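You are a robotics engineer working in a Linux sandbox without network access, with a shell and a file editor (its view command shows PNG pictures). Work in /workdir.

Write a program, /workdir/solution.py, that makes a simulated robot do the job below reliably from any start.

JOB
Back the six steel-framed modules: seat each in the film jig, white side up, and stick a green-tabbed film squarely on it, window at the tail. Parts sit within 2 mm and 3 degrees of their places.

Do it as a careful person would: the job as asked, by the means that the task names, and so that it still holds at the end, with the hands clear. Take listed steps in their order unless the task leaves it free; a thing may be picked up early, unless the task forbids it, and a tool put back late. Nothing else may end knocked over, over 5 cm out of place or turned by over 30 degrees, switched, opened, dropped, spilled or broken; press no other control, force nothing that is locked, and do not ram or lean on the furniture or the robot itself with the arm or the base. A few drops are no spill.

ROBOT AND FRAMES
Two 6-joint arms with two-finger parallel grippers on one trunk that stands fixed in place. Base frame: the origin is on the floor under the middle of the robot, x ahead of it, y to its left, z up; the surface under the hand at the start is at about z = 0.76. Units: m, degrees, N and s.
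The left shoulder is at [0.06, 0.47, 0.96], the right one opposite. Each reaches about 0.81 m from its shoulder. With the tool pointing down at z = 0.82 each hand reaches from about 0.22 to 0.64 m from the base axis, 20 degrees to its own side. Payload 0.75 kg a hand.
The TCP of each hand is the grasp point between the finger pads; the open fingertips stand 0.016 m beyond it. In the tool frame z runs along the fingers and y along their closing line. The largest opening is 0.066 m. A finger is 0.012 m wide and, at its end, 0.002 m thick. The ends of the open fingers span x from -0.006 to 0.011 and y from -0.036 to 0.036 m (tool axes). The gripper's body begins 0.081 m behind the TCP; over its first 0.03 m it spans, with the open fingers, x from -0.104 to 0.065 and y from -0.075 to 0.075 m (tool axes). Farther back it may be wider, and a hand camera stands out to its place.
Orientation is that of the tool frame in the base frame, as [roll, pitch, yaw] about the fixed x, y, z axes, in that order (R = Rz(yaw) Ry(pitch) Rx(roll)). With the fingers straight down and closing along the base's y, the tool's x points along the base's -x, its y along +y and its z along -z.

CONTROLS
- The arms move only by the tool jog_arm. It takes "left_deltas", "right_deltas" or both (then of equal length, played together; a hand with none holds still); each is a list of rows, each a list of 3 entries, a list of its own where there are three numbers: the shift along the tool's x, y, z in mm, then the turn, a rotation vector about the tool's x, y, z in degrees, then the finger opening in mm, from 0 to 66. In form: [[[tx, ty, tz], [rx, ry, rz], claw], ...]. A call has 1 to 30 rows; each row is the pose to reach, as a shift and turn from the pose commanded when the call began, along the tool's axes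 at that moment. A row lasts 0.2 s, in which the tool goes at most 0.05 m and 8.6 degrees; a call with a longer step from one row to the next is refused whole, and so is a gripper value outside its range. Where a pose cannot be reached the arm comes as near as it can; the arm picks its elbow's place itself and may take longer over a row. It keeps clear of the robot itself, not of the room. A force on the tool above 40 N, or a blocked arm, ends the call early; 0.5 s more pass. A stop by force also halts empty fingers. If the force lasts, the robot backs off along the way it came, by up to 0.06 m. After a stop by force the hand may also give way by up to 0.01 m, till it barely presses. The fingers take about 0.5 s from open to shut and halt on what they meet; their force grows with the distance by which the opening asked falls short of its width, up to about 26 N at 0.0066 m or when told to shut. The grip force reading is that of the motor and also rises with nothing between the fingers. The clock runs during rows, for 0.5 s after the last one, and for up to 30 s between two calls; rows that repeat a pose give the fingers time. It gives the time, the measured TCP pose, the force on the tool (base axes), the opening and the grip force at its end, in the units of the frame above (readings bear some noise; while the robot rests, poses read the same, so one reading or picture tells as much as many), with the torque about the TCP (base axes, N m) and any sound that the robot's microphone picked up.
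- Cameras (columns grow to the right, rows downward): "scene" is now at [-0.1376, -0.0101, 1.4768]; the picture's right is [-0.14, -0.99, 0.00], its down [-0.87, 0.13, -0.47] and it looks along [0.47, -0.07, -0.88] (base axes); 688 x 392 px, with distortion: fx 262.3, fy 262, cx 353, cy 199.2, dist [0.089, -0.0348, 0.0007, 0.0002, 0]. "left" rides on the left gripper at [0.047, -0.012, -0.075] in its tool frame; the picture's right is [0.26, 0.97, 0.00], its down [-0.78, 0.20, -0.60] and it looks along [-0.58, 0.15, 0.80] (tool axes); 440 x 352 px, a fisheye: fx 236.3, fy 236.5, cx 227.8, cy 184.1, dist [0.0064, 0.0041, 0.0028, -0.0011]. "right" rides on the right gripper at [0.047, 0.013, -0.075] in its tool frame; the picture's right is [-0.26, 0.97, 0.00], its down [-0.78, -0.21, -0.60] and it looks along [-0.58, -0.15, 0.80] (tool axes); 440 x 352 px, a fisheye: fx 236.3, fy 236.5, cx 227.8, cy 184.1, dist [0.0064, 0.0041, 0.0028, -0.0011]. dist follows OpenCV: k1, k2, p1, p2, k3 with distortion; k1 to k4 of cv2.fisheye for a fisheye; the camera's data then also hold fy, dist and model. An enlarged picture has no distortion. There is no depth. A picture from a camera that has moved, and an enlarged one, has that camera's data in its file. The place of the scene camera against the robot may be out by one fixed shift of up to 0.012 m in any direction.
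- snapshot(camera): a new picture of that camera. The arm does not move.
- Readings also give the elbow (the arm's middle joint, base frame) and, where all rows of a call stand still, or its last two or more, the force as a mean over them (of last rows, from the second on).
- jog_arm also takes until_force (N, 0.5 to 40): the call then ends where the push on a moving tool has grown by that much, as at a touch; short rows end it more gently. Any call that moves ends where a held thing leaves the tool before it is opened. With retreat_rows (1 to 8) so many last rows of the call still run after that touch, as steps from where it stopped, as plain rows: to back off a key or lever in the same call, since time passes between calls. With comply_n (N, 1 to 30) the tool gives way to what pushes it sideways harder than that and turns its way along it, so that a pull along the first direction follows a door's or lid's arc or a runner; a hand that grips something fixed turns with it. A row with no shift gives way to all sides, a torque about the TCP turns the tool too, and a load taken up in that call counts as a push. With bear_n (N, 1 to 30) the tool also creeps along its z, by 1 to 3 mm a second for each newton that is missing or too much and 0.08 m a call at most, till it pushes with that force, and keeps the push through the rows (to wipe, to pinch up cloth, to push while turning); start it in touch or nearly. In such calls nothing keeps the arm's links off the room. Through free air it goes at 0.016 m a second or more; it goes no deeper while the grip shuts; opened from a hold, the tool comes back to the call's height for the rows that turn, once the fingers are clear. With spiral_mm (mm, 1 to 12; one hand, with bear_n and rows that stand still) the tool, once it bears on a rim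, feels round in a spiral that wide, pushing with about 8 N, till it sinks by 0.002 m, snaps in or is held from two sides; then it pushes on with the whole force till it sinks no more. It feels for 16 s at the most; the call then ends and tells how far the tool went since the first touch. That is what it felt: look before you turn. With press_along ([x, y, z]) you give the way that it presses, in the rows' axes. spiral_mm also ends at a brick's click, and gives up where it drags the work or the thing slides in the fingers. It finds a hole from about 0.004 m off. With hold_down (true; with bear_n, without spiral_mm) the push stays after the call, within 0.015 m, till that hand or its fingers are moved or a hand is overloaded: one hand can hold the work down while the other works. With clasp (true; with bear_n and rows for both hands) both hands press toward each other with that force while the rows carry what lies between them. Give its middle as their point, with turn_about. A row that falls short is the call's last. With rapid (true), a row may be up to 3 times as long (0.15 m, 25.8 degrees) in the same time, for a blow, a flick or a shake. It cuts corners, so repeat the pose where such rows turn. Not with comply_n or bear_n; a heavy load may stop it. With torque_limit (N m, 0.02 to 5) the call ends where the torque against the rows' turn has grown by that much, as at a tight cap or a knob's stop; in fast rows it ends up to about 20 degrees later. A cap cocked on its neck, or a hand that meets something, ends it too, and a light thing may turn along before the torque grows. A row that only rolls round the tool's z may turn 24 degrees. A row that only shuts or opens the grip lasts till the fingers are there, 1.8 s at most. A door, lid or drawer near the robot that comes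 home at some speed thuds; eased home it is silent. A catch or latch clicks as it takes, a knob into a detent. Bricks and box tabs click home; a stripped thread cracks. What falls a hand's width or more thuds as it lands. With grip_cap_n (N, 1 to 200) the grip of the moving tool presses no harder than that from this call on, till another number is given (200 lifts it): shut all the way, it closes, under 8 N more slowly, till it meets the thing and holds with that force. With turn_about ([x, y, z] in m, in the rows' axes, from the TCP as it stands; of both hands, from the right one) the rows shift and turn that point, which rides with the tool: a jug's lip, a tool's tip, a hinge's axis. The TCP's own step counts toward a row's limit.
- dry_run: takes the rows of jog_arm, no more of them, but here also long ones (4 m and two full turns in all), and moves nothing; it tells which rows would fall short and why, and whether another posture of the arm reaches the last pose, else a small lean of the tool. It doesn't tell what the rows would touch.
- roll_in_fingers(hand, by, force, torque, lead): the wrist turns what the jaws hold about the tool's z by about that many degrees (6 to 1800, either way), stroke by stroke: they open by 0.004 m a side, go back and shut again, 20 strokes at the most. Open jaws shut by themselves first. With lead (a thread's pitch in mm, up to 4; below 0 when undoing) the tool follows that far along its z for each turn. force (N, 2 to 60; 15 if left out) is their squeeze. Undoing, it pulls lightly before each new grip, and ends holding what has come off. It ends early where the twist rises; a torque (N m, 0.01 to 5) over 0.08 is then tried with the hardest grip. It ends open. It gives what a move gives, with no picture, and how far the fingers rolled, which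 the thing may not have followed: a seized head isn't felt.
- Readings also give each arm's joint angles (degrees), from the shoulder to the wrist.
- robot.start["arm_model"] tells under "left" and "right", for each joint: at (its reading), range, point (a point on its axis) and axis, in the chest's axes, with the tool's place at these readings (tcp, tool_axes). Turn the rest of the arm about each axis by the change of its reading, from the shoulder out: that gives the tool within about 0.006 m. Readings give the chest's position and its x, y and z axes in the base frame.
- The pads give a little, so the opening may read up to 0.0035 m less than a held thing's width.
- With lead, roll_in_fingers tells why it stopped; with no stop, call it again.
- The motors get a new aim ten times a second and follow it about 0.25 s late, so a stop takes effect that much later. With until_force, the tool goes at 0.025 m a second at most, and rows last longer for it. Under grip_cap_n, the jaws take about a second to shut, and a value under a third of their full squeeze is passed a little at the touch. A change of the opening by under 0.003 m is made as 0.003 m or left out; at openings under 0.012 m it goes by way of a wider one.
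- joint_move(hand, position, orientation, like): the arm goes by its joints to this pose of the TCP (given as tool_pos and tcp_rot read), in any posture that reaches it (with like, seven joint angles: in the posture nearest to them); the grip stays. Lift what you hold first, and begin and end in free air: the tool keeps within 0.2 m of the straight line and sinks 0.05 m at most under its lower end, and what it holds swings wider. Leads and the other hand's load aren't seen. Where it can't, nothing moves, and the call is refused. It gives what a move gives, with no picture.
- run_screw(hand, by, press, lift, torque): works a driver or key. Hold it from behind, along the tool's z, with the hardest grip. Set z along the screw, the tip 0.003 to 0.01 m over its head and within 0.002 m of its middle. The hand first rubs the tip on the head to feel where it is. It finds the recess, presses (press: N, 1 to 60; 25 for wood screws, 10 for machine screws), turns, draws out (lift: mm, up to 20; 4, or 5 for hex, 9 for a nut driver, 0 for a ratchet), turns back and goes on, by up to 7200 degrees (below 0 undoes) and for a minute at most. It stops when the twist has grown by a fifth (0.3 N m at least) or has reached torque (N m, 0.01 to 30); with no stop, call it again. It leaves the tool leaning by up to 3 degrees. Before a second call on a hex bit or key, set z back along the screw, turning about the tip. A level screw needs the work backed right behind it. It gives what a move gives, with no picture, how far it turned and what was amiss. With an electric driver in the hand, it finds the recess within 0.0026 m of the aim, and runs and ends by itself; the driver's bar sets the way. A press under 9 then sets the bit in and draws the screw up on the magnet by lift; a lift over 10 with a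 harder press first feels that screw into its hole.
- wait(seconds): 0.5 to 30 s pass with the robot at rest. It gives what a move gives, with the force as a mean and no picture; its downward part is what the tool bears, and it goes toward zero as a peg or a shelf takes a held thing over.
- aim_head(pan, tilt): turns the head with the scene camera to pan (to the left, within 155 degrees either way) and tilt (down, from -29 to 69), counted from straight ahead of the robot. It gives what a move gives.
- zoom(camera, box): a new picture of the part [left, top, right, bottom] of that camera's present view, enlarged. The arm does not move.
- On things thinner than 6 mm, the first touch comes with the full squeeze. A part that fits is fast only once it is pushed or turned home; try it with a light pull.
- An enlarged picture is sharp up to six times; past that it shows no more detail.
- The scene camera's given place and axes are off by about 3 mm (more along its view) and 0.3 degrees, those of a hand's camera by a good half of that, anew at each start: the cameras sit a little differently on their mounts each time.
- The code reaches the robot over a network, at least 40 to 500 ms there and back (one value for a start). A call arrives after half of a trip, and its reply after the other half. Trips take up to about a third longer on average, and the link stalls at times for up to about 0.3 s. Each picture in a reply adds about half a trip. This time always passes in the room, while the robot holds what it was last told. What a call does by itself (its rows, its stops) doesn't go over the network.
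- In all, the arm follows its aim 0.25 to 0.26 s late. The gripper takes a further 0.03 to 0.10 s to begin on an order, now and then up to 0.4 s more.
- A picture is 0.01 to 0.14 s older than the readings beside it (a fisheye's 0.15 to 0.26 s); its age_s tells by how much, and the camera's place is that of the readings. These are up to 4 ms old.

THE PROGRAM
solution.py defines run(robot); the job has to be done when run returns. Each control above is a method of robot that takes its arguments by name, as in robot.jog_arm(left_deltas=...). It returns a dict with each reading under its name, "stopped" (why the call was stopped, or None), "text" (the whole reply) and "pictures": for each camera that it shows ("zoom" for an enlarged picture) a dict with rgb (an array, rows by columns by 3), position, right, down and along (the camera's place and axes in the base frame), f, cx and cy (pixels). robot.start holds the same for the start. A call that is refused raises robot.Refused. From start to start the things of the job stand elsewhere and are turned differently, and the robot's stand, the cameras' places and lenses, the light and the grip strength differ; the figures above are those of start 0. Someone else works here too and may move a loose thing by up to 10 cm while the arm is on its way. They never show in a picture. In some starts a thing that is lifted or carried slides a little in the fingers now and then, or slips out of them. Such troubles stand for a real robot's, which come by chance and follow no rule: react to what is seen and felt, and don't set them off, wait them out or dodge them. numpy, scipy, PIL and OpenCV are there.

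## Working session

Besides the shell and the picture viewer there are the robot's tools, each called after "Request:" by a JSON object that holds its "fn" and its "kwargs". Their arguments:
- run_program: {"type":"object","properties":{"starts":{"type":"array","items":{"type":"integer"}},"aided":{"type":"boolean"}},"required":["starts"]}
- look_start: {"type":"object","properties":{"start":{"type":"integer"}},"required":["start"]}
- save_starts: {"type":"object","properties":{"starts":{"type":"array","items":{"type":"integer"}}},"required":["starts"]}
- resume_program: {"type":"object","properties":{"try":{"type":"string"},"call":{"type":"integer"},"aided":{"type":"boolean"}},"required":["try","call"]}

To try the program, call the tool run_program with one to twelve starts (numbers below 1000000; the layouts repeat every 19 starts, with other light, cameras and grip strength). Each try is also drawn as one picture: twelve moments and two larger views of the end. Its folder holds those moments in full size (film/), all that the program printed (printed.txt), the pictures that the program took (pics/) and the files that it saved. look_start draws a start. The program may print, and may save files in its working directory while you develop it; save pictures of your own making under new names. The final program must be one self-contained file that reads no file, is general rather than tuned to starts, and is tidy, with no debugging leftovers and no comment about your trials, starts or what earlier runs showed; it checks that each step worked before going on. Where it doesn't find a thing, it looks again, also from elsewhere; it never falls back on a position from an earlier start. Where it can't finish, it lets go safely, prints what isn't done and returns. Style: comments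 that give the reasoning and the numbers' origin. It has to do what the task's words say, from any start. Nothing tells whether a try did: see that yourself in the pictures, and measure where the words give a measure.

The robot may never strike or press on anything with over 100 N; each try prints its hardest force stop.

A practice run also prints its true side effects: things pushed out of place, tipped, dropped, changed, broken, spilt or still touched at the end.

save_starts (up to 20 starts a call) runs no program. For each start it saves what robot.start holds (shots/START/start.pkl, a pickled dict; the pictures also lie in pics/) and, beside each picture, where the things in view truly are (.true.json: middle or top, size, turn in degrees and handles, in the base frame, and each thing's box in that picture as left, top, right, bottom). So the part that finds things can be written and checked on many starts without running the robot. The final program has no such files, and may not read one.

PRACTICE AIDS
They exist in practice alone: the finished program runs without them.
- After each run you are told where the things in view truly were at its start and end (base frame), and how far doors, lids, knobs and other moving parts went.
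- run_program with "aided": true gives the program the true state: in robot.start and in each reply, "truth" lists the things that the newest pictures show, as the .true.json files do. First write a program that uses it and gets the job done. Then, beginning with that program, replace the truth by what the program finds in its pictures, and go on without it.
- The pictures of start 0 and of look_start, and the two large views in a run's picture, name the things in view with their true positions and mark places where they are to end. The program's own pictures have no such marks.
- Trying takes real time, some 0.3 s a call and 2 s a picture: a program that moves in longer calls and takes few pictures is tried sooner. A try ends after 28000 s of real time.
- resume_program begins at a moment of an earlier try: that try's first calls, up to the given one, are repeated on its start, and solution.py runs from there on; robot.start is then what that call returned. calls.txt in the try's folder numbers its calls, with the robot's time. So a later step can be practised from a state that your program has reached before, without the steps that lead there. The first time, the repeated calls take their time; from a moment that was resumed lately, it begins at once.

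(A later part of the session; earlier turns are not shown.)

```bash
cd /workdir && cat src/5_survey.py src/6_plan.py
```

```text
# ---------------------------------------------------------------- the bench from above

# Stacks of trays with other work begin this far behind the jig's middle.
TRAYS = 0.22


class Part:
    """A module or a film. Its nest is set only once a camera has seen it seated there."""

    def __init__(self, kind, T, nest=None):
        self.kind, self.pose, self.nest, self.pressed = kind, T, nest, False

    @property
    def tab(self):
        return apply(self.pose, self.kind.tab)[:2]


def solids_of(parts):
    return [apply(part.pose, solid) for part in parts for solid in part.kind.solids]


def identify(view, kind, tab):
    """The pose of the part whose coloured tab shows at this point, or None.
    The tab fixes where it lies; every turn is tried, level and tipped by 18 degrees."""
    tips = [(0, 0, 0)] + [(18 * DEG * np.cos(a), 18 * DEG * np.sin(a), 0)
                          for a in np.arange(0, 360, 60) * DEG]
    guesses = np.array([shifts(pose(tab, (0, 0, yaw)), 4 * MM, 4 * MM) @ pose(turn=tip)
                        @ pose(-kind.tab) for yaw in np.arange(0, 360, 10) * DEG for tip in tips])
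    scores = np.array([view.match(kind.shape, group).max() for group in guesses])
    found = []
    for group in guesses[np.argsort(-scores)[:6]]:
        start = view.search(kind.shape, group, spread((1.5, 1.5, 1), (3, 3, 3)))
        expected = level((*start[:2, 3], kind.usual_z), yaw_of(start))
        fit = view.fit(kind.shape, start, expected, spread((10, 10, 8), 15))
        found.append((fit.share + view.match(kind.shape, fit.pose[None])[0], fit.pose))
    merit, T = max(found, key=lambda item: item[0])
    # The finished sample lies on a yellow card and is not part of the job.
    on_card = view.share("yellow", apply(T, np.array(grid((-50, 60), (-45, 45))) * MM)) > 0.24
    return T if merit > 0.85 and not on_card else None


def parts_in(view, wanted, known):
    """The parts, beside the known ones, whose tabs show at points that wanted(point) accepts."""
    parts = []

    def fresh(kind, tab):
        return all(norm(part.tab - tab[:2]) > 18 * MM
                   for part in known + parts if part.kind is kind)

    for kind in KINDS:
        for tab in view.blobs(kind.colour, kind.usual_z + kind.tab[2]):
            T = identify(view, kind, tab) if fresh(kind, tab) and wanted(tab) else None
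            if T is not None and fresh(kind, apply(T, kind.tab)):
                parts.append(Part(kind, T))
    return parts


def lies_at(view, kind, T):
    """Whether the head's camera sees such a part within 2.2 mm and 2 degrees of T.
    One that hangs on a post is tipped by 3 degrees or more."""
    play = spread((3, 3, 0.3), 3)
    fit = max((view.fit(kind.shape, start, T, play, 7)
               for start in (T, view.search(kind.shape, T[None], spread(2, 3)))),
              key=lambda fit: fit.share)
    return (fit.share > 0.5 and view.match(kind.shape, fit.pose[None])[0] > 0.4
            and apart(fit.pose, T) < 2.2 * MM and norm(twist_between(T, fit.pose)[3:]) < 2 * DEG)


class Overview:
    """The head's camera. It is set right on the jig, which is level and of known height;
    the shift that remains is the same for all things, and the arms learn it."""

    # Middles of the close views, from the jig: first the row it stands in, then round about.
    TILE = np.array([0.26, 0.30])
    TILES = [(0, 0), (0, 1), (0, -1), (0, 2), (0, -2), (1, 0), (1, 1), (1, -1),
             (-1, 0), (-1, 1), (-1, -1)]

    def __init__(self, robot):
        self.robot, self.correction = robot, np.eye(4)
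        self.whole = self.jig = None
        self.tall = []

    def look(self, middle, half):
        corners = np.array(rectangle(*np.transpose([middle - half, middle + half]), JIG_Z))
        frame = window(self.whole, apply(inverse(camera_of(self.whole)), corners))
        view = View(self.robot.zoom(camera="scene", box=frame)["pictures"]["zoom"])
        view.camera = self.correction @ view.camera
        return view

    def look_at_jig(self, jig):
        return self.look(jig[:2, 3], np.array([0.14, 0.17]))

    def find_jig(self):
        """Looks ahead, then to either side; 50 degrees down meets the bench at arm's length."""
        for pan in (0, 30, -30):
            self.robot.aim_head(pan=pan, tilt=50)
            self.whole = self.robot.snapshot(camera="scene")["pictures"]["scene"]
            middle = 0.5 * np.array([np.cos(pan * DEG), np.sin(pan * DEG)])
            wide = self.look(middle, np.array([0.3, 0.5]))
            # Any orange point may be the middle of the first pedestal, at any turn of the jig.
            points = np.array(grid((-300, 300), (-500, 500), JIG_Z / MM, 8)) * MM + (*middle, 0)
            points = points[wide.share("orange", points[:, None]) > 0.9]
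            if not len(points):
                continue
            guesses = np.concatenate([level(points, yaw * DEG) for yaw in range(0, 360, 10)])
            rough = wide.search(JIG, guesses @ inverse(pose((*NESTS[0], 0))),
                                spread((3, 3, 0), (0, 0, 2)))
            view = self.look_at_jig(rough)
            rough = view.search(JIG, shifts(rough, 8 * MM, 2 * MM, (0, 180)),
                                spread((1, 1, 0), (0, 0, 1)))
            fit = view.fit(JIG, rough, rough, spread(15, (0.3, 0.3, 3)))
            if fit.share > 0.5:
                self.jig = level((*fit.pose[:2, 3], JIG_Z), yaw_of(fit.pose))
                self.correction = self.jig @ inverse(fit.pose)
                # The gel stick stands upright behind the row, its blue band 85 mm over the bench.
                self.tall = [point for point in wide.blobs("blue", BENCH_Z + 85 * MM)
                             if point[0] > self.jig[0, 3] + 0.1]
                return
        raise Trouble("the jig is not in sight of the head's camera")

    def find_liner(self, films):
        """The pose of the film plate, or None. It stands under the films, square to the jig."""
        middle = np.median([film.pose[:2, 3] for film in films], axis=0)
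        rough = level((*middle, LINER_Z), yaw_of(self.jig))
        for reach, step in ((0.13, 5 * MM), (10 * MM, 2 * MM)):
            view = self.look(rough[:2, 3], LINER_HALF * MM + reach + 30 * MM)
            view.hide(solids_of(films))
            rough = view.search(LINER, shifts(rough, reach, step), spread((2, 2, 0), (0, 0, 1)))
        fit = max((view.fit(LINER, T, rough, spread((10, 10, 0.3), (0.1, 0.1, 3)), 7)
                   for T in shifts(rough, 4 * MM, 4 * MM)), key=lambda fit: fit.share)
        return fit.pose if fit.share > 0.5 else None

    def find_parts(self, known, enough, bars):
        """Searches tile by tile for more parts till enough(parts) holds; gives the views too."""
        parts, views = list(known), []
        for tile in self.TILES:
            middle = self.jig[:2, 3] + tile * self.TILE

            def wanted(tab):
                return ((np.abs(tab[:2] - middle) <= self.TILE / 2 + 5 * MM).all()
                        and tab[0] < self.jig[0, 3] + TRAYS)

            # A part reaches 80 mm from its tab.
            views.append(self.look(middle, self.TILE / 2 + 80 * MM))
            views[-1].hide(bars)
            parts += parts_in(views[-1], wanted, parts)
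            if enough(parts):
                break
        return parts, views


# ---------------------------------------------------------------- planning
# Neither arm reaches all nests, and a grip that reaches one may not suit the way a part lies.
# So a part goes in hops, each with one arm and one grasp, and is put down in between:
# on a vacated pad of the holder, on the film plate, or in a nest that is still empty.

class Heights:
    """Maps of how high things stand, with a cell to the millimetre. The one for the fingers has
    1.5 mm to spare round each thing, the one for the gripper's body and for travel 9 mm."""

    SIZE = np.array([1000, 1700])

    def __init__(self, jig, solids):
        self.origin = jig[:2, 3] - self.SIZE / 2 * MM
        # Fingertips may touch the bare bench; the body keeps over all that lies flat on it.
        self.fine = np.full(self.SIZE, BENCH_Z - 3 * MM, np.float32)
        self.wide = np.full(self.SIZE, JIG_Z - 2 * MM, np.float32)
        for solid in sorted(solids, key=lambda solid: solid[:, 2].max()):
            hull, top = cv2.convexHull(self._cells(solid)[:, ::-1].copy()), solid[:, 2].max()
            for heights, margin in [(self.fine, 3), (self.wide, 18)][:1 + (top > JIG_Z - 2 * MM)]:
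                cv2.fillConvexPoly(heights, hull, top)
                cv2.polylines(heights, [hull], True, top, margin)
        self.wide[self.SIZE[0] // 2 + round(TRAYS / MM):] = BENCH_Z + 0.2
        # The robot keeps its hands out of a box round its own base, as dry runs show.
        self.wide[:max(0, round((0.175 - self.origin[0]) / MM))] = 0.92

    def _cells(self, points):
        cells = np.rint((points[..., :2] - self.origin) / MM).astype(np.int32)
        return np.clip(cells, 0, self.SIZE - 1).astype(np.int32)

    def depth(self, heights, tools, points):
        points = apply(tools, points)
        cells = self._cells(points)
        return (heights[cells[..., 0], cells[..., 1]] - points[..., 2]).max(axis=-1)

    def lack(self, tools, fingers):
        """How much higher the tool would have to be for 1 mm under the fingers, 4 under the body."""
        return np.maximum(0, np.maximum(self.depth(self.fine, tools, fingers) + 1 * MM,
                                        self.depth(self.wide, tools, BODY) + 4 * MM))

    def lack_on_way(self, tools, points):
        """The same in travel, where the arm strays by up to a centimetre: 18 mm under all."""
        return self.depth(self.wide, tools, np.vstack([points, BODY])) + 18 * MM


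class Place:
    """Where a part lies (part) or may be put. In a nest, level is what the nest has to hold
    before: 0 nothing, 1 a module. A lean tips the part while the fingers have it there,
    and a slide is the shift by which it is drawn out before it is lifted."""

    def __init__(self, T, part=None, nest=None, level=0, lean=None, slide=None, cost=0):
        self.pose, self.part, self.nest, self.level, self.cost = T, part, nest, level, cost
        self.leaning, self.slide = lean is not None, slide
        self.lean = lean if self.leaning else np.eye(4)
        self.held = T @ self.lean
        self.stops = [self.held] if slide is None else [pose(share * slide) @ self.held
                                                        for share in (0, 0.5, 1)]


class Bench:
    """What is known of the things on the bench."""

    def __init__(self):
        self.jig = self.liner = None
        self.fixed, self.bars, self.parts = [], [], []
        # Where each kind may be put down.
        self.spots = {kind: [] for kind in KINDS}
        # The tabs of parts that did not come up when lifted, and of films that cling to a module.
        self.stuck, self.glued = [], []

    def set_jig(self, jig, tall):
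        self.jig, self.fixed = jig, [apply(jig, solid) for solid in jig_solids()]
        self.fixed += [box((-22, 22), (-22, 22), (0, 35)) + point for point in tall]

    def set_liner(self, liner):
        """Films may be put down anywhere on the liner, 10 mm or more from its bars."""
        self.liner, (x, y) = liner, LINER_HALF
        self.bars = [apply(liner, box((side * x, side * (x - BAR_WIDTH)), (-y, y), (0, 3)))
                     for side in (-1, 1)]
        self.fixed.append(apply(liner, box((-x, x), (-y, y), (-14, 0))))
        self.spots[FILM] = [liner @ level(np.array(point) * MM, yaw * DEG) for yaw in (0, 90, -90)
                            for point in grid((-44, 44), (-58, 58), 0.5, 35)]

    def seat(self, nest):
        """The pose of a module in this nest, and of the film on it."""
        return self.jig @ pose((*NESTS[nest], MODULE_THICK))

    def levels(self):
        return tuple(sum(part.nest == nest for part in self.parts) for nest in range(len(NESTS)))

    def seated(self, kind):
        return [part for part in self.parts if part.kind is kind and part.nest is not None]

    def loose(self):
        return [part for part in self.parts if part.nest is None]

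    def note_pads(self, views):
        """Modules may be put down on the holder's pink pads. Level modules that lie on them show
        where these are, and how high; a pad that is not seen again is given up."""
        def seen(point):
            return (max(view.share("pink", point[None]) for view in views) > 0.5
                    or any(part.kind.covers(part.pose, point, 2 * MM) for part in self.loose()))

        lying = [part.pose for part in self.loose() if part.kind is MODULE
                 and tilt_of(part.pose) < 4 * DEG and self.off_jig(MODULE, part.pose)
                 and abs(part.pose[2, 3] - MODULE.usual_z) < 6 * MM]
        pads = [T for T in self.spots[MODULE][::2] if seen(T[:3, 3])]
        pads += [level((*T[:2, 3], np.median(lying, axis=0)[2, 3]), yaw_of(T))
                 for T in lying if all(apart(T, pad) > 30 * MM for pad in pads)]
        self.spots[MODULE] = [pad @ level((0, 0, 0), yaw) for pad in pads for yaw in (0, np.pi)]

    def off_jig(self, kind, T):
        local, (low, high) = apply(inverse(self.jig) @ T, kind.points)[:, :2], np.transpose(PLATE)
        return ((local < low * MM) | (local > high * MM)).any(axis=1).all()

    def heights(self, parts):
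        return Heights(self.jig, self.fixed + solids_of(parts))

    def rest_parts(self, eye):
        """The head's camera at this point is unsure of depth. So a loose part that seems to be
        sunk into something is moved toward it till it lies on top."""
        heights = self.heights([part for part in self.parts if part.nest is not None])
        for part in self.loose():
            way = eye - part.pose[:3, 3]
            poses = pose(np.outer(np.arange(0, 15, 0.5) * MM, way / way[2])) @ part.pose
            face = np.array(grid((-33, 33), (-23, 23), part.kind.solids[0][0, 2] / MM, 6)) * MM
            part.pose = poses[np.argmax(heights.depth(heights.fine, poses, face) < MM)]

    def others(self, part):
        return [other for other in self.parts if other is not part]

    def overlapping(self, kind, T):
        """The loose parts that come within 3 mm of a part at T or of the fingers that hold it."""
        fingers = apply(kind.grasps[kind.grasp_costs.argmin()], kind.fingers[kind.fingers[:, 2] > 0])
        points = apply(T, np.vstack([kind.points, fingers]))
        return [part for part in self.loose() if apart(part.pose, T) < 0.13
                and part.kind.covers(part.pose, points, 3 * MM).any()]

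    def on_top_of(self, part):
        """The loose parts that lie on this one."""
        points = apply(part.pose, part.kind.points)

        def lies_on(other):
            shared = points[other.kind.covers(other.pose, points, -2 * MM)]
            return len(shared) > 1 and apply(inverse(other.pose), shared)[:, 2].mean() < 0

        return [other for other in self.loose() if other is not part and lies_on(other)]

    def pinned(self, film):
        """Whether the film runs under a clamp bar; the head's camera is good to 3 mm in this."""
        if self.liner is None:
            return False
        points = apply(inverse(self.liner) @ film.pose, FILM.points)
        return (((from_bars(points) < 3 * MM) & (np.abs(points[:, 2]) < 5 * MM)).any()
                or any(norm(film.tab - tab) < 10 * MM for tab in self.stuck))

    def slides(self, film):
        """The level shifts that draw a pinned film out, each with a cost. That takes some 10 N,
        which the arm trails by 10 mm, so they end 15 mm from the bars. The tab can't pass under
        a bar, nor the film through what stands higher; other films should not be shoved."""
        heights, others = self.heights([]), [part for part in self.loose() if part is not film]
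        to_liner, tab = inverse(self.liner), FILM.solids[1]
        points = apply(film.pose, FILM.points)
        beside = from_bars(apply(to_liner, points))
        clamped = points[beside < max(beside.min(), 0) + 3 * MM].mean(axis=0)
        slides = []
        for angle in yaw_of(self.liner) + np.arange(0, 360, 22.5) * DEG:
            way = np.array([np.cos(angle), np.sin(angle), 0])
            poses = pose(np.outer(np.arange(0, 180, 5) * MM, way)) @ film.pose
            free = from_bars(apply(to_liner @ poses, FILM.points)).min(axis=1) > 15 * MM
            poses = poses[:free.argmax() + 1]
            gaps = from_bars(apply(to_liner @ poses, tab)).min(axis=1)
            depths = heights.depth(heights.fine, poses, FILM.points)
            if (free.any() and gaps.min() > min(gaps[0], 4 * MM) - 0.5 * MM
                    and depths.max() < max(depths[0], 4 * MM) + MM):
                swept, slide = apply(poses, FILM.points), poses[-1, :3, 3] - poses[0, :3, 3]
                shoved = sum(part.kind.covers(part.pose, swept, 0).any() for part in others)
                # A pull that passes beside the clamped patch twists the tab in the fingers.
                lever = abs(np.cross(way, clamped - apply(film.pose, FILM.tab))[2])
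                slides.append((slide, norm(slide) / 0.025 + lever / 0.015 + 20 * shoved))
        return slides

    def ways_to_take(self, part, handy):
        """Only a film that handy(part) finds hard to reach is taken with leaning fingers."""
        if part.kind is MODULE:
            return [Place(part.pose, part)]
        # Glue that holds by an edge may give at another pull; after three the film is left.
        if sum(norm(part.tab - tab) < 10 * MM for tab in self.glued) >= 3:
            return []
        leans = [(None, 0)] + ([] if handy(part) else FILM_LEANS)
        return [Place(part.pose, part, lean=lean, slide=slide, cost=cost + extra)
                for slide, cost in (self.slides(part) if self.pinned(part) else [(None, 0)])
                for lean, extra in leans]

    def places(self, kind, handy):
        """Costs are in the units of a hop, which counts 10."""
        places = [place for part in self.loose() if part.kind is kind and not self.on_top_of(part)
                  for place in self.ways_to_take(part, handy)]
        places += [Place(T) for T in self.spots[kind]]
        for nest in range(len(NESTS)):
            seat, level = self.seat(nest), KINDS.index(kind)
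            places.append(Place(seat, nest=nest, level=level))
            places += [Place(seat, nest=nest, level=level, lean=lean, cost=cost)
                       for lean, cost in LEANS[kind]]
            if kind is FILM:
                places.append(Place(raised(seat, -MODULE_THICK), nest=nest, cost=3))
        return places


# The farthest nests can lie just out of a level part's reach. A film is then set down on its
# head edge and a module on an edge of the pedestal, and each tips home between the posts.
# In the same way, leaning fingers tip a far film up as they pinch its tab.
FILM_LEANS = [(turned_about((-36.5, 0, 0), (0, -a * DEG, 0)), 6 + a) for a in (4, 8, 12, 18, 24)]
LEANS = {FILM: FILM_LEANS[:3],
         MODULE: [(turned_about((0, -np.sign(a) * 18, -3), (a * DEG, 0, 0)), 6 + abs(a))
                  for a in (-20, -15, -10, -5, 5, 10, 15, 20)]}


class Planner:
    HOP = 10
    # A part may be let go this far over its seat, just clear of the posts, which guide it.
    DROP = 10 * MM

    def __init__(self, bench):
        self.bench, self.arms, self.failures, self.cleared = bench, [], [], set()

    def tool_costs(self, arm, tools, heights, fingers, allowance):
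        """The cost of each pose of the tool: it grows near the joints' limits, where the pose has
        to be raised to clear things, and near poses at which something went wrong before."""
        room = arm.room_at(tools)
        costs = np.where(room > 0, 12 * np.exp(-np.abs(room) / (3 * DEG)), np.inf)
        usable = np.flatnonzero(room > 0)
        if len(usable):
            lack = heights.lack(tools[usable], fingers)
            costs[usable] += np.where(lack <= allowance, self.HOP * lack / max(allowance, MM), np.inf)
        for failed in self.failures:
            step = twist_between(failed, tools)
            costs += 6 * ((norm(step[:, :3]) < 15 * MM) & (norm(step[:, 3:]) < 12 * DEG))
        return costs

    def best_pointing(self, arms, points, fingers, more_costs=lambda tools: 0):
        """The arm and the pose of its tool that best bring the fingertips to one of the points."""
        tools = (pose(points)[:, None] @ POINTING).reshape(-1, 4, 4)
        heights = self.bench.heights(self.bench.parts)
        costs = np.array([self.tool_costs(arm, tools, heights, fingers, 0) for arm in arms])
        costs += np.tile(POINTING_COSTS, len(points)) + more_costs(tools)
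        if costs.min() == np.inf:
            raise Trouble("no hand reaches there")
        arm, tool = np.unravel_index(costs.argmin(), costs.shape)
        return arms[arm], tools[tool]

    def grasp_costs(self, kind, place, heights, allowance):
        """For a part at this place: the cost of each arm with each grasp, in one row."""
        return np.concatenate([np.max([self.tool_costs(arm, T @ kind.grasps, heights, kind.fingers,
                                                       allowance) for T in place.stops], axis=0)
                               + kind.grasp_costs / 2 for arm in self.arms])

    def best_grasp(self, start, place):
        """The cost, arm and grasp of a hop, with all other parts where they are now."""
        kind, heights = start.part.kind, self.bench.heights(self.bench.others(start.part))
        costs = (self.grasp_costs(kind, start, heights, kind.slack)
                 + self.grasp_costs(kind, place, heights, self.DROP))
        arm, grasp = divmod(costs.argmin(), len(kind.grasps))
        return costs.min(), self.arms[arm], kind.grasps[grasp]

    def next_hop(self):
        """The first hop (start, place) of the cheapest way to fill most nests, or None."""
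        bench = self.bench
        heights = bench.heights(bench.seated(FILM))
        routes = [Routes(self, kind, heights) for kind in KINDS]
        while True:
            first, complete = self._search(routes)
            clearing = None if complete else self._clearing_hop(routes)
            if clearing or not first:
                return clearing
            route, source, target = first
            start, place = route.places[source], route.places[target]
            if not start.part:
                start = next(Place(part.pose, part) for part in bench.seated(MODULE)
                             if part.nest == start.nest)
            if self.best_grasp(start, place)[0] < np.inf:
                return start, place
            route.costs[source, target] = np.inf

    def _search(self, routes):
        """Dijkstra's search over what the nests hold; each step takes the handiest loose part."""
        levels, loose = self.bench.levels(), frozenset(self.bench.loose())
        in_way = set().union(*(route.in_way for route in routes))
        queue, seen, order = [(0, 0, levels, loose, None)], set(), itertools.count(1)
        best, most = None, sum(levels)
        while queue and most < 2 * len(NESTS):
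            cost, _, levels, loose, first = heapq.heappop(queue)
            if (levels, loose & in_way) in seen:
                continue
            seen.add((levels, loose & in_way))
            if sum(levels) > most:
                best, most = first, sum(levels)
            for route in routes:
                for step, source, target, after in route.steps(levels, loose, in_way):
                    # Films wait till all modules are seated, unless that costs a hop or more.
                    step += 2 * levels.count(0) * (route.kind is FILM)
                    # An awkward part waits too, as it gets easier when the others are gone.
                    step += 0 if first else route.places[source].cost
                    heapq.heappush(queue, (cost + step, next(order), after,
                                           loose - {route.places[source].part},
                                           first or (route, source, target)))
        return best, most == 2 * len(NESTS)

    def _clearing_hop(self, routes):
        """A hop that takes a loose part off a nest or another part to a free spot, or None.
        Each part is cleared away once only, since a later plan may put it there on purpose."""
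        in_way = set().union(*(route.in_way for route in routes),
                             *map(self.bench.on_top_of, self.bench.loose())) - self.cleared
        hops = [(route.costs[i, j], start, place) for route in routes
                for i, start in enumerate(route.places) if start.part in in_way
                for j, place in enumerate(route.places)
                if not place.part and place.nest is None and not route.blockers[j]]
        for cost, start, place in sorted(hops, key=lambda hop: hop[0]):
            if cost < np.inf and self.best_grasp(start, place)[0] < np.inf:
                self.cleared.add(start.part)
                return start, place
        return None


class Routes:
    """The cost of a hop between any two places for one kind of part. Loose parts are left out
    of the heights here, since most of them will be gone by the time of a later hop."""

    def __init__(self, planner, kind, heights):
        def handy(part):
            return planner.grasp_costs(kind, Place(part.pose), heights, kind.slack).min() < 4

        bench = planner.bench
        self.kind, self.places, self.level = kind, bench.places(kind, handy), KINDS.index(kind)
        self.blockers = [set(bench.overlapping(kind, place.pose)) for place in self.places]
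        self.in_way = {part for place, parts in zip(self.places, self.blockers) for part in parts
                       if place.nest is not None and bench.levels()[place.nest] <= place.level}
        take, put = (np.array([planner.grasp_costs(kind, place, heights, allowance)
                               for place in self.places])
                     for allowance in (kind.slack, planner.DROP))
        poses = np.array([place.pose for place in self.places])
        extra = np.array([place.cost for place in self.places])
        self.costs = ((take[:, None] + put).min(axis=2) + planner.HOP + extra[:, None] + extra
                      + 3 * apart(poses[:, None], poses))

    def steps(self, levels, loose, in_way):
        """Each way to fill a nest a level higher: cost, the first hop's places, levels after."""
        places = list(enumerate(self.places))
        groups = [([i for i, p in places if p.part in loose - in_way], loose)]
        groups += [([i], loose - {p.part}) for i, p in places if p.part in loose & in_way]
        if self.kind is MODULE:
            # A seated module without a film may go on to another nest.
            groups += [([i], loose) for i, p in places
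                       if p.nest is not None and not p.leaning and levels[p.nest] == 1]
        for sources, left in groups:
            free = [(i, p) for i, p in places if not (p.part or self.blockers[i] & left)
                    and (p.nest is None or levels[p.nest] == p.level)]
            if not sources:
                continue
            costs, first = self._cheapest(sources, [i for i, p in free
                                                    if p.level == 0 and not p.leaning])
            for i, goal in free:
                if goal.nest is not None and goal.level == self.level and costs[i] < np.inf:
                    source, after = self.places[first[i, 0]], list(levels)
                    after[goal.nest] += 1
                    if not source.part:
                        after[source.nest] -= 1
                    yield costs[i], *first[i], tuple(after)

    def _cheapest(self, sources, relays):
        """For each place the cost from any source by up to two relays, and that way's first hop."""
        costs = self.costs[sources].min(axis=0)
        first = np.c_[np.array(sources)[self.costs[sources].argmin(axis=0)], np.arange(len(costs))]
        for _ in range(2 if relays else 0):
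            via = costs[relays, None] + self.costs[relays]
            better = via.min(axis=0) < costs
            first[better] = first[relays][via.argmin(axis=0)[better]]
            costs = np.minimum(costs, via.min(axis=0))
        return costs, first
```

```bash
cd /workdir && cat src/7_hand.py src/8_job.py
```

```text
# ---------------------------------------------------------------- handling the parts

class Hand(Arm):
    """An arm at work on the bench. Each approach ends with looks from close by, so that the
    last centimetres are measured from the thing itself and the arm's errors drop out."""

    # So many pixels of the jig's outline, four posts or so, fix the hand's place on their own.
    ENOUGH = 300

    def __init__(self, robot, side, planner):
        super().__init__(robot, side)
        self.planner, self.bench = planner, planner.bench
        # Before its own shoulder, a hand is out of the other's way and hides nothing of the job.
        self.home = pose((0.3, np.sign(self.linkage.shoulder[1]) * 0.45, 1.03)) @ DOWN
        self.parked = self.prepared = False
        # The part in the fingers, and its pose in the tool's axes.
        self.part = self.held = None

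    def _read(self, reply):
        super()._read(reply)
        if "left the tool" in (reply.get("stopped") or ""):
            self.part = self.held = None

    def go(self, goal):
        """Travels clear of all things, with what the fingers hold."""
        heights = self.bench.heights(self.bench.others(self.part))
        points = finger_points((self.opening, self.claw))
        if self.part:
            points = np.vstack([points, apply(self.held, self.part.kind.points)])
        self.parked = False
        self.travel(goal, lambda tools: heights.lack_on_way(tools, points))

    def rise(self, height_mm):
        self.line(raised(self.pose, height_mm * MM))

    def park(self):
        if not self.parked:
            if self.command is not None:
                self.go(self.deviation.true(self.linkage.angles(self.home)))
            self.set_command(self.home)
            self.parked = True

    def view_of(self, *poses):
        """A picture of parts at these poses and of 15 mm round them, the fingers marked."""
        view = self.look(np.vstack([apply(T, ring(52, 42) * MM) for T in poses]))
        self.hide_fingers(view)
        return view

    def prepare(self):
        """Over the jig, whose pale plate sets off the black fingers, the camera's mount is
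        measured and the arm's deviation, up to 3 cm, is seen for the first time."""
        jig, self.claw = self.bench.jig, FULL_OPENING

        def beside_plate(tools):
            """A cost for each fingertip that the camera would not see against the plate."""
            eye, tips = np.split(apply(inverse(jig) @ tools, [
                self.mount[:3, 3], TIP + (0, 40 * MM, 0), TIP - (0, 40 * MM, 0)]), [1], axis=1)
            behind = eye + (tips - eye) * eye[..., 2:] / (eye - tips)[..., 2:]
            return 5 * (np.abs(behind[..., :2]) > (85 * MM, 120 * MM)).any(axis=2).sum(axis=1)

        for height in (50, 70, 60, 80, 90):
            points = apply(jig, np.array(grid((-75, 25), (-50, 50), height, 25)) * MM)
            self.go(self.planner.best_pointing([self], points, MODULE.fingers, beside_plate)[1])
            view = self.look(apply(jig, np.array(rectangle(*PLATE)) * MM))
            if self.calibrate(view):
                self.hide_fingers(view)
                if self.sight_jig(view, 32) > self.ENOUGH:
                    self.prepared = True
                    return
        raise Trouble(f"the {self.side} hand's camera does not find the jig and the fingers")

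    def sight_jig(self, view, reach_mm):
        """Corrects the arm's deviation by the jig, as far as the parts leave it in sight.
        Gives the length of outline that was used."""
        jig, hidden = self.bench.jig, view.hidden.copy()
        view.hide(solids_of(part for part in self.bench.parts if apart(part.pose, jig) < 0.25))
        doubt = self.expect(jig, spread(0.1, 0.05))
        start = view.search(JIG, shifts(jig, reach_mm * MM, 2 * MM), doubt)
        fit = max((view.fit(JIG, T, jig, doubt) for T in (jig, start)), key=lambda fit: fit.length)
        view.hidden = hidden
        # A short piece of outline may fit in a wrong place; it counts only if it fits well.
        if fit.share < 0.35 or (fit.length < self.ENOUGH and (fit.share < 0.6 or fit.length < 60)):
            return 0
        self.orient(view, fit, jig, spread(0.1, 0.05))
        if self.part:
            self.part.pose = self.pose @ self.held
        return fit.length

    def sight_nest(self, seat, tool):
        """Goes to this pose over a seat, with the deviation there known. At the jig's far rim
        the camera looks mostly past it, so the hand then backs off till the nest is in sight."""
        back = -tool[:3, 0] * (1, 1, 0) / norm(tool[:2, 0])
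        for away in (0, 45 * MM, 90 * MM):
            self.go(pose(away * back) @ tool)
            view = self.view_of(seat, pose(away * back) @ seat)
            if self.part:
                self.sight_held(view)
            if self.sight_jig(view, 10) > self.ENOUGH:
                break
        else:
            raise Trouble("the jig is not in sight")
        if away:
            self.go(tool)

    def sight(self, view, part, learn=False):
        """Measures a part that lies within 14 mm of its supposed pose. The first sight of it
        also corrects the arm's deviation, unless the part seems to have been moved."""
        shape, known = part.kind.shape, spread(3, (2, 2, 1))
        doubt = self.expect(part.pose, known)
        start = view.search(shape, shifts(part.pose, 14 * MM, 2 * MM, (-8, -4, 0, 4, 8)),
                            spread(1.5, 2))
        fit = max((view.fit(shape, T, part.pose, 4 * doubt) for T in (part.pose, start)),
                  key=lambda fit: fit.share)
        if fit.share < 0.4 or view.match(shape, fit.pose[None])[0] < 0.2:
            raise Trouble(f"a {part.kind.name} is not where it was seen")
        moved = twist_between(part.pose, fit.pose)
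        likely = moved @ inverse(doubt) @ moved < 25
        part.pose = self.orient(view, fit, part.pose, known) if learn and likely else fit.pose

    def sight_held(self, view):
        """Measures the part in the fingers: it can slide between them and swing about their
        closing line, and hardly do else."""
        kind, expected = self.part.kind, self.pose @ self.held
        carry = adjoint(inverse(self.held) @ pose(TIP))
        play = carry @ spread((3, 1, 3), (3, 6, 1.5)) @ carry.T
        fit = max((view.fit(kind.shape, T, expected, play)
                   for T in (expected, view.search(kind.shape, expected[None], play))),
                  key=lambda fit: fit.share)
        if abs(self.opening - kind.width) > 4 or fit.share < 0.35:
            raise Trouble(f"the {kind.name} is not in the fingers as it should be")
        self.part.pose, self.held = fit.pose, inverse(self.pose) @ fit.pose

    def usable(self, part, tools, costs, allowance, share=1.0, least=0.0):
        """The cheapest of these poses of the tool, or None. It is raised by a share of the height
        that it lacks, and at least by so much."""
        heights, fingers = self.bench.heights(self.bench.others(part)), part.kind.fingers
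        costs = costs + self.planner.tool_costs(self, tools, heights, fingers, allowance)
        tool = tools[costs.argmin()]
        lift = max(least, share * heights.lack(tool, fingers))
        return raised(tool, lift) if costs.min() < np.inf else None

    def pick(self, start, grasp):
        """Takes the part, and tells whether it did; seen from close by, the grasp may not suit."""
        part, kind = start.part, start.part.kind
        self.claw = kind.opening
        # Backed off like this, the camera has the whole part in sight past the fingers.
        self.go(raised(start.held @ grasp @ pose((0, 0, -20 * MM)), 28 * MM))
        for first in (True, False):
            self.sight(self.view_of(part.pose), part, learn=first)
            # The fingertips had better rest lightly on what is in the way than grip too high.
            tool = self.usable(part, (part.pose @ start.lean @ grasp)[None], 0, kind.slack + MM, 0.5)
            if tool is None:
                self.rise(20)
                return False
            # From here the fingertips are still 6 mm over a film's tab.
            self.settle(pose(19 * MM * part.pose[:3, 2]) @ tool)
        self.descend(tool)
        self.part, self.held = part, inverse(self.pose) @ part.pose @ start.lean
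        part.nest, part.pressed = None, False
        self.grip(kind.squeeze)
        if start.slide is not None:
            drawn = pose(start.slide) @ self.pose
            for _ in range(2):
                self.line(drawn, touching=True)
        self.lift()
        return True

    def descend(self, tool):
        """Tells whether the hand got down. Friction may stop it short once, a post does twice."""
        for _ in range(2):
            self.line(tool, touching=True)
            if self.miss(tool)[2] < 3 * MM:
                return True
        return False

    def lift(self):
        """Lifts the part in two stages, each of which pulls with some 15 N at most. It is set down
        again if it is held fast, or if it is a film whose glue brings a module along."""
        down, part = self.pose, self.part
        tab = apply(down @ self.held, part.kind.tab)[:2]
        under = [other.pose for other in self.bench.parts if part.kind is FILM
                 and other.kind is MODULE and apart(other.pose, part.pose) < 60 * MM]
        for height, touching in ((12, True), (15, False)):
            goal = raised(self.pose, height * MM)
            self.line(goal, touching)
            if self.miss(goal)[2] < -7.5 * MM:
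                self.bench.stuck.append(tab)
                self.descend(down)
                raise Trouble(f"a {self.let_go().kind.name} is held fast")
        view = self.view_of(self.pose @ self.held)
        self.sight_held(view)
        view.hide(solids_of([part]))
        for T in under:
            along = self.pose @ inverse(down) @ T
            if view.fit(MODULE.shape, along, along, spread(1, 1), 5).share > 0.5:
                self.bench.glued.append(tab)
                self.descend(down)
                self.let_go()
                raise Trouble("a film has stuck askew to a module")

    def release_pose(self, place, least=0.0):
        """Where the tool lets go of the part, as it now sits in the fingers."""
        leans = [(np.eye(4), 0)] + (LEANS[self.part.kind] if place.nest is not None else [])
        leans, costs = map(np.array, zip(*leans))
        tool = self.usable(self.part, place.pose @ leans @ inverse(self.held), costs,
                           Planner.DROP + 2 * MM, least=least)
        if tool is None:
            raise Trouble(f"the {self.part.kind.name} can't be put down as it is held")
        return tool

    def aligned(self, goal, within):
        """Whether all of the held part is so near its goal sideways, and within 3.5 mm in height."""
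        points = apply(self.held, self.part.kind.points)
        miss = apply(self.pose, points) - apply(goal, points)
        return norm(miss[:, :2]).max() < within and np.abs(miss[:, 2]).max() < 3.5 * MM

    def align(self, place, goal, within):
        """Brings the tool to goal() and looks, till a look confirms it; tells whether one did.
        Each trim leaves some 0.7 mm at random, so it is repeated till one turns out well."""
        for slack in (1, 1, 1.2, 1.4, 1.7):
            target = goal()
            for _ in range(6):
                if self.aligned(target, 0.75 * slack * within):
                    break
                self.line(target)
                self.rest()
            view = self.view_of(place.pose, self.pose @ self.held)
            self.sight_held(view)
            self.sight_jig(view, 4)
            if self.aligned(goal(), slack * within):
                return True
        return False

    def put(self, place):
        """Puts the part down. One that is only put aside may lie anyhow, since it is measured
        again when it is taken."""
        kind, over = self.part.kind, raised(self.release_pose(place), 35 * MM)
        for_good = place.nest is not None and place.level == KINDS.index(kind)
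        if place.nest is None:
            self.go(over)
        else:
            self.sight_nest(place.pose, over)
        if for_good and kind is FILM:
            # The glue holds at the first touch, and a held film that meets a post swings aside.
            # So it is aligned just over the posts, 4.2 mm high here, and settles between them
            # when the fingers open. They leave it 0.75 mm each way.
            if not self.align(place, lambda: self.release_pose(place, 8.5 * MM), 0.9 * MM):
                raise Trouble("the film does not get square over its module")
        else:
            for _ in range(4):
                # From 13 mm up a part is still 6 mm over the posts, whose lead-ins take 2.5 mm
                # of error. If it lands on one all the same, the hand goes back up and aims anew.
                self.align(place, lambda: raised(self.release_pose(place), 13 * MM),
                           (4 if place.nest is None else 1.5) * MM)
                if self.descend(raised(self.release_pose(place), -1 * MM)) or place.nest is None:
                    break
        part = self.let_go()
        part.pose = place.pose
        self.sight_at(part)
        if for_good:
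            self.check(part, place.nest)

    def put_aside(self, origin):
        """Puts what the fingers hold down on the nearest free spot, or else where it came from."""
        kind = self.part.kind
        spots = [origin] + [T for T in self.bench.spots[kind]
                            if set(self.bench.overlapping(kind, T)) <= {self.part}]
        tools = np.array(spots) @ inverse(self.held)
        costs = apart(tools, self.pose) / 0.03 + norm(twist_between(self.pose, tools)[:, 3:]) / 0.3
        tool = self.usable(self.part, tools, costs + 10 * (np.arange(len(spots)) == 0), Planner.DROP)
        tool = raised(tools[0], 3 * MM) if tool is None else tool
        self.go(raised(tool, 25 * MM))
        self.descend(tool)
        self.let_go()

    def let_go(self):
        part = self.part
        self.grip(part.kind.opening)
        self.part = self.held = None
        self.line(raised(self.pose, 12 * MM), touching=True)
        self.rise(25)
        return part

    def sight_at(self, part):
        view = self.view_of(part.pose)
        self.sight_jig(view, 4)
        self.sight(view, part)

    def check(self, part, nest):
        """A part counts as seated if it lies well within the 2 mm and 3 degrees allowed."""
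        miss = twist_between(self.bench.seat(nest), part.pose)
        if (norm(miss[:2]) > 1.7 * MM or miss[2] > 1.5 * MM or norm(miss[3:5]) > 2.5 * DEG
                or abs(miss[5]) > 1.5 * DEG):
            raise Trouble(f"the {part.kind.name} in nest {nest + 1} does not seem to be seated")
        part.nest = nest

    def press_on(self, film, tool):
        """Presses the film on with shut fingers, in the middle, where the pedestal backs it."""
        seat = self.bench.seat(film.nest)
        self.claw = 0
        self.sight_nest(seat, raised(tool, 30 * MM))
        self.settle(raised(tool, 5 * MM))
        self.line(raised(tool, -6 * MM), touching=True)
        self.press(10)
        self.claw = FILM.opening
        self.rise(35)
        film.pressed = True
        self.sight_at(film)
        self.check(film, film.nest)


# ---------------------------------------------------------------- the job

class Job:
    # The job takes 12 to 20 hops and 6 presses; the rest is for what slips or is moved.
    MOST_STEPS, MOST_SURVEYS = 70, 30

    def __init__(self, robot):
        self.robot, self.bench, self.overview = robot, Bench(), Overview(robot)
        self.planner = Planner(self.bench)
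        self.hands = self.planner.arms = [Hand(robot, side, self.planner)
                                          for side in ("left", "right")]
        self.steps, self.working, self.troubled = 0, None, None
        # Of the step under way: where its part came from, and the poses of the tool that it takes.
        self.origin, self.tools = None, []

    def run(self):
        """Each round begins with a look at the whole bench, and goes on till a step fails.
        So the last look, with both hands parked, is also the check of the finished job."""
        troubles = (Trouble, self.robot.Refused)
        for _ in range(self.MOST_SURVEYS):
            try:
                self.recover()
                self.survey()
                if not (self.undone() and (self.work() or self.search_by_hand() and self.work())):
                    break
            except troubles as trouble:
                print(f"{trouble}; looking again")
                self.troubled = self.working
        try:
            self.recover()
            self.park()
        except troubles as trouble:
            print(f"The hands are not parked: {trouble}")
        print("Not done: " + ", ".join(self.undone()) if self.undone()
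              else "All six modules are seated and backed.")

    def undone(self):
        lacks = ["has no module", "has no film"]
        return [f"nest {nest + 1} {lacks[level]}" for nest, level in enumerate(self.bench.levels())
                if level < 2] + [f"the film in nest {film.nest + 1} is not pressed on"
                                 for film in self.unpressed()]

    def unpressed(self):
        return [film for film in self.bench.seated(FILM) if not film.pressed]

    def park(self, but=None):
        for hand in self.hands:
            if hand is not but:
                hand.park()

    def use(self, hand):
        """Only one hand is over the bench at a time."""
        self.park(but=hand)
        self.working = hand
        return hand

    def survey(self):
        """Finds the parts anew with the head's camera, which also has the last word on what is
        seated. A hidden module stays, unless its pedestal shows or it is found to lie askew."""
        self.park()
        bench, sure, hidden = self.bench, [], []
        if bench.jig is None:
            self.overview.find_jig()
            bench.set_jig(self.overview.jig, self.overview.tall)
        view = self.overview.look_at_jig(bench.jig)
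        for nest in range(len(NESTS)):
            seat = bench.seat(nest)
            known = {part.kind: part for part in bench.parts if part.nest == nest}
            module, film = (known.get(kind, Part(kind, seat, nest)) for kind in KINDS)
            if MODULE in known and lies_at(view, FILM, seat):
                sure += [module, film]
            elif lies_at(view, MODULE, seat):
                sure.append(module)
            elif MODULE in known and view.share("orange", apply(seat, ring(24, 12, -3) * MM)) < 0.2:
                hidden.append(module)

        def with_hidden(parts):
            return parts + [module for module in hidden if not any(
                part.kind is MODULE and norm(part.tab - module.tab) < 12 * MM for part in parts)]

        parts, views = self.overview.find_parts(
            sure, lambda parts: len(with_hidden(parts)) >= 2 * len(NESTS), bench.bars)
        bench.parts = with_hidden(parts)
        films = [part for part in bench.loose() if part.kind is FILM]
        liner = self.overview.find_liner(films) if films and bench.liner is None else None
        if liner is not None:
            # A film that runs under a clamp bar is made out better once the bars are known.
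            bench.set_liner(liner)
            return self.survey()
        bench.rest_parts(view.camera[:3, 3])
        bench.note_pads(views)

    def search_by_hand(self):
        """Looks for missing parts from elsewhere: with a hand's camera, from 0.1 m over the row.
        Tells whether one turned up."""
        bench, count = self.bench, len(self.bench.parts)
        for y in range(-360, 361, 90) if count < 2 * len(NESTS) else ():
            points = apply(bench.jig, np.array(grid((-60, 0), (y, y), 80, 20)) * MM)
            hand, tool = self.planner.best_pointing(self.hands, points, MODULE.fingers)
            hand.claw, self.tools = FULL_OPENING, []
            self.use(hand).go(tool)
            view = hand.view_of(*(bench.jig @ pose((x * MM, (y + aside) * MM, 0))
                                  for x in (-80, 80) for aside in (-80, 80)))
            view.hide(bench.bars)
            bench.parts += parts_in(view, lambda tab: apart(pose(tab), tool) < 0.14, bench.parts)
            if len(bench.parts) > count:
                return True
        return False

    def work(self):
        """Goes on as long as there is something to do, and tells whether there was."""
        for hand in self.hands:
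            if not hand.prepared:
                self.use(hand).prepare()
        before = self.steps
        while self.steps < self.MOST_STEPS and self.step():
            self.steps += 1
        return self.steps > before

    def step(self):
        for film in self.unpressed():
            middle = apply(self.bench.seat(film.nest), [(-1 * MM, 0, 5 * MM)])
            hand, tool = self.planner.best_pointing(self.hands, middle, finger_points((0,)))
            self.tools = [tool]
            self.use(hand).press_on(film, tool)
            return True
        hop = self.planner.next_hop()
        if hop is not None:
            self.move(*hop)
        return hop is not None

    def move(self, start, place):
        _, hand, grasp = self.planner.best_grasp(start, place)
        self.origin, self.tools = start.held, [start.held @ grasp, place.held @ grasp]
        if self.use(hand).pick(start, grasp):
            hand.put(place)
        else:
            self.planner.failures += self.tools

    def recover(self):
        """After trouble, puts down what the hand holds and lifts the hand clear. The poses of the
        step that failed count as worse from now on, so that the next try differs."""
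        hand, self.troubled = self.troubled, None
        if hand is None or hand.parked:
            return
        self.planner.failures += self.tools
        try:
            hand.rise(30)
            if hand.part:
                hand.put_aside(self.origin)
        except (Trouble, self.robot.Refused):
            hand.grip(FULL_OPENING)
            hand.part = hand.held = None
            hand.rise(30)


def run(robot):
    Job(robot).run()
```

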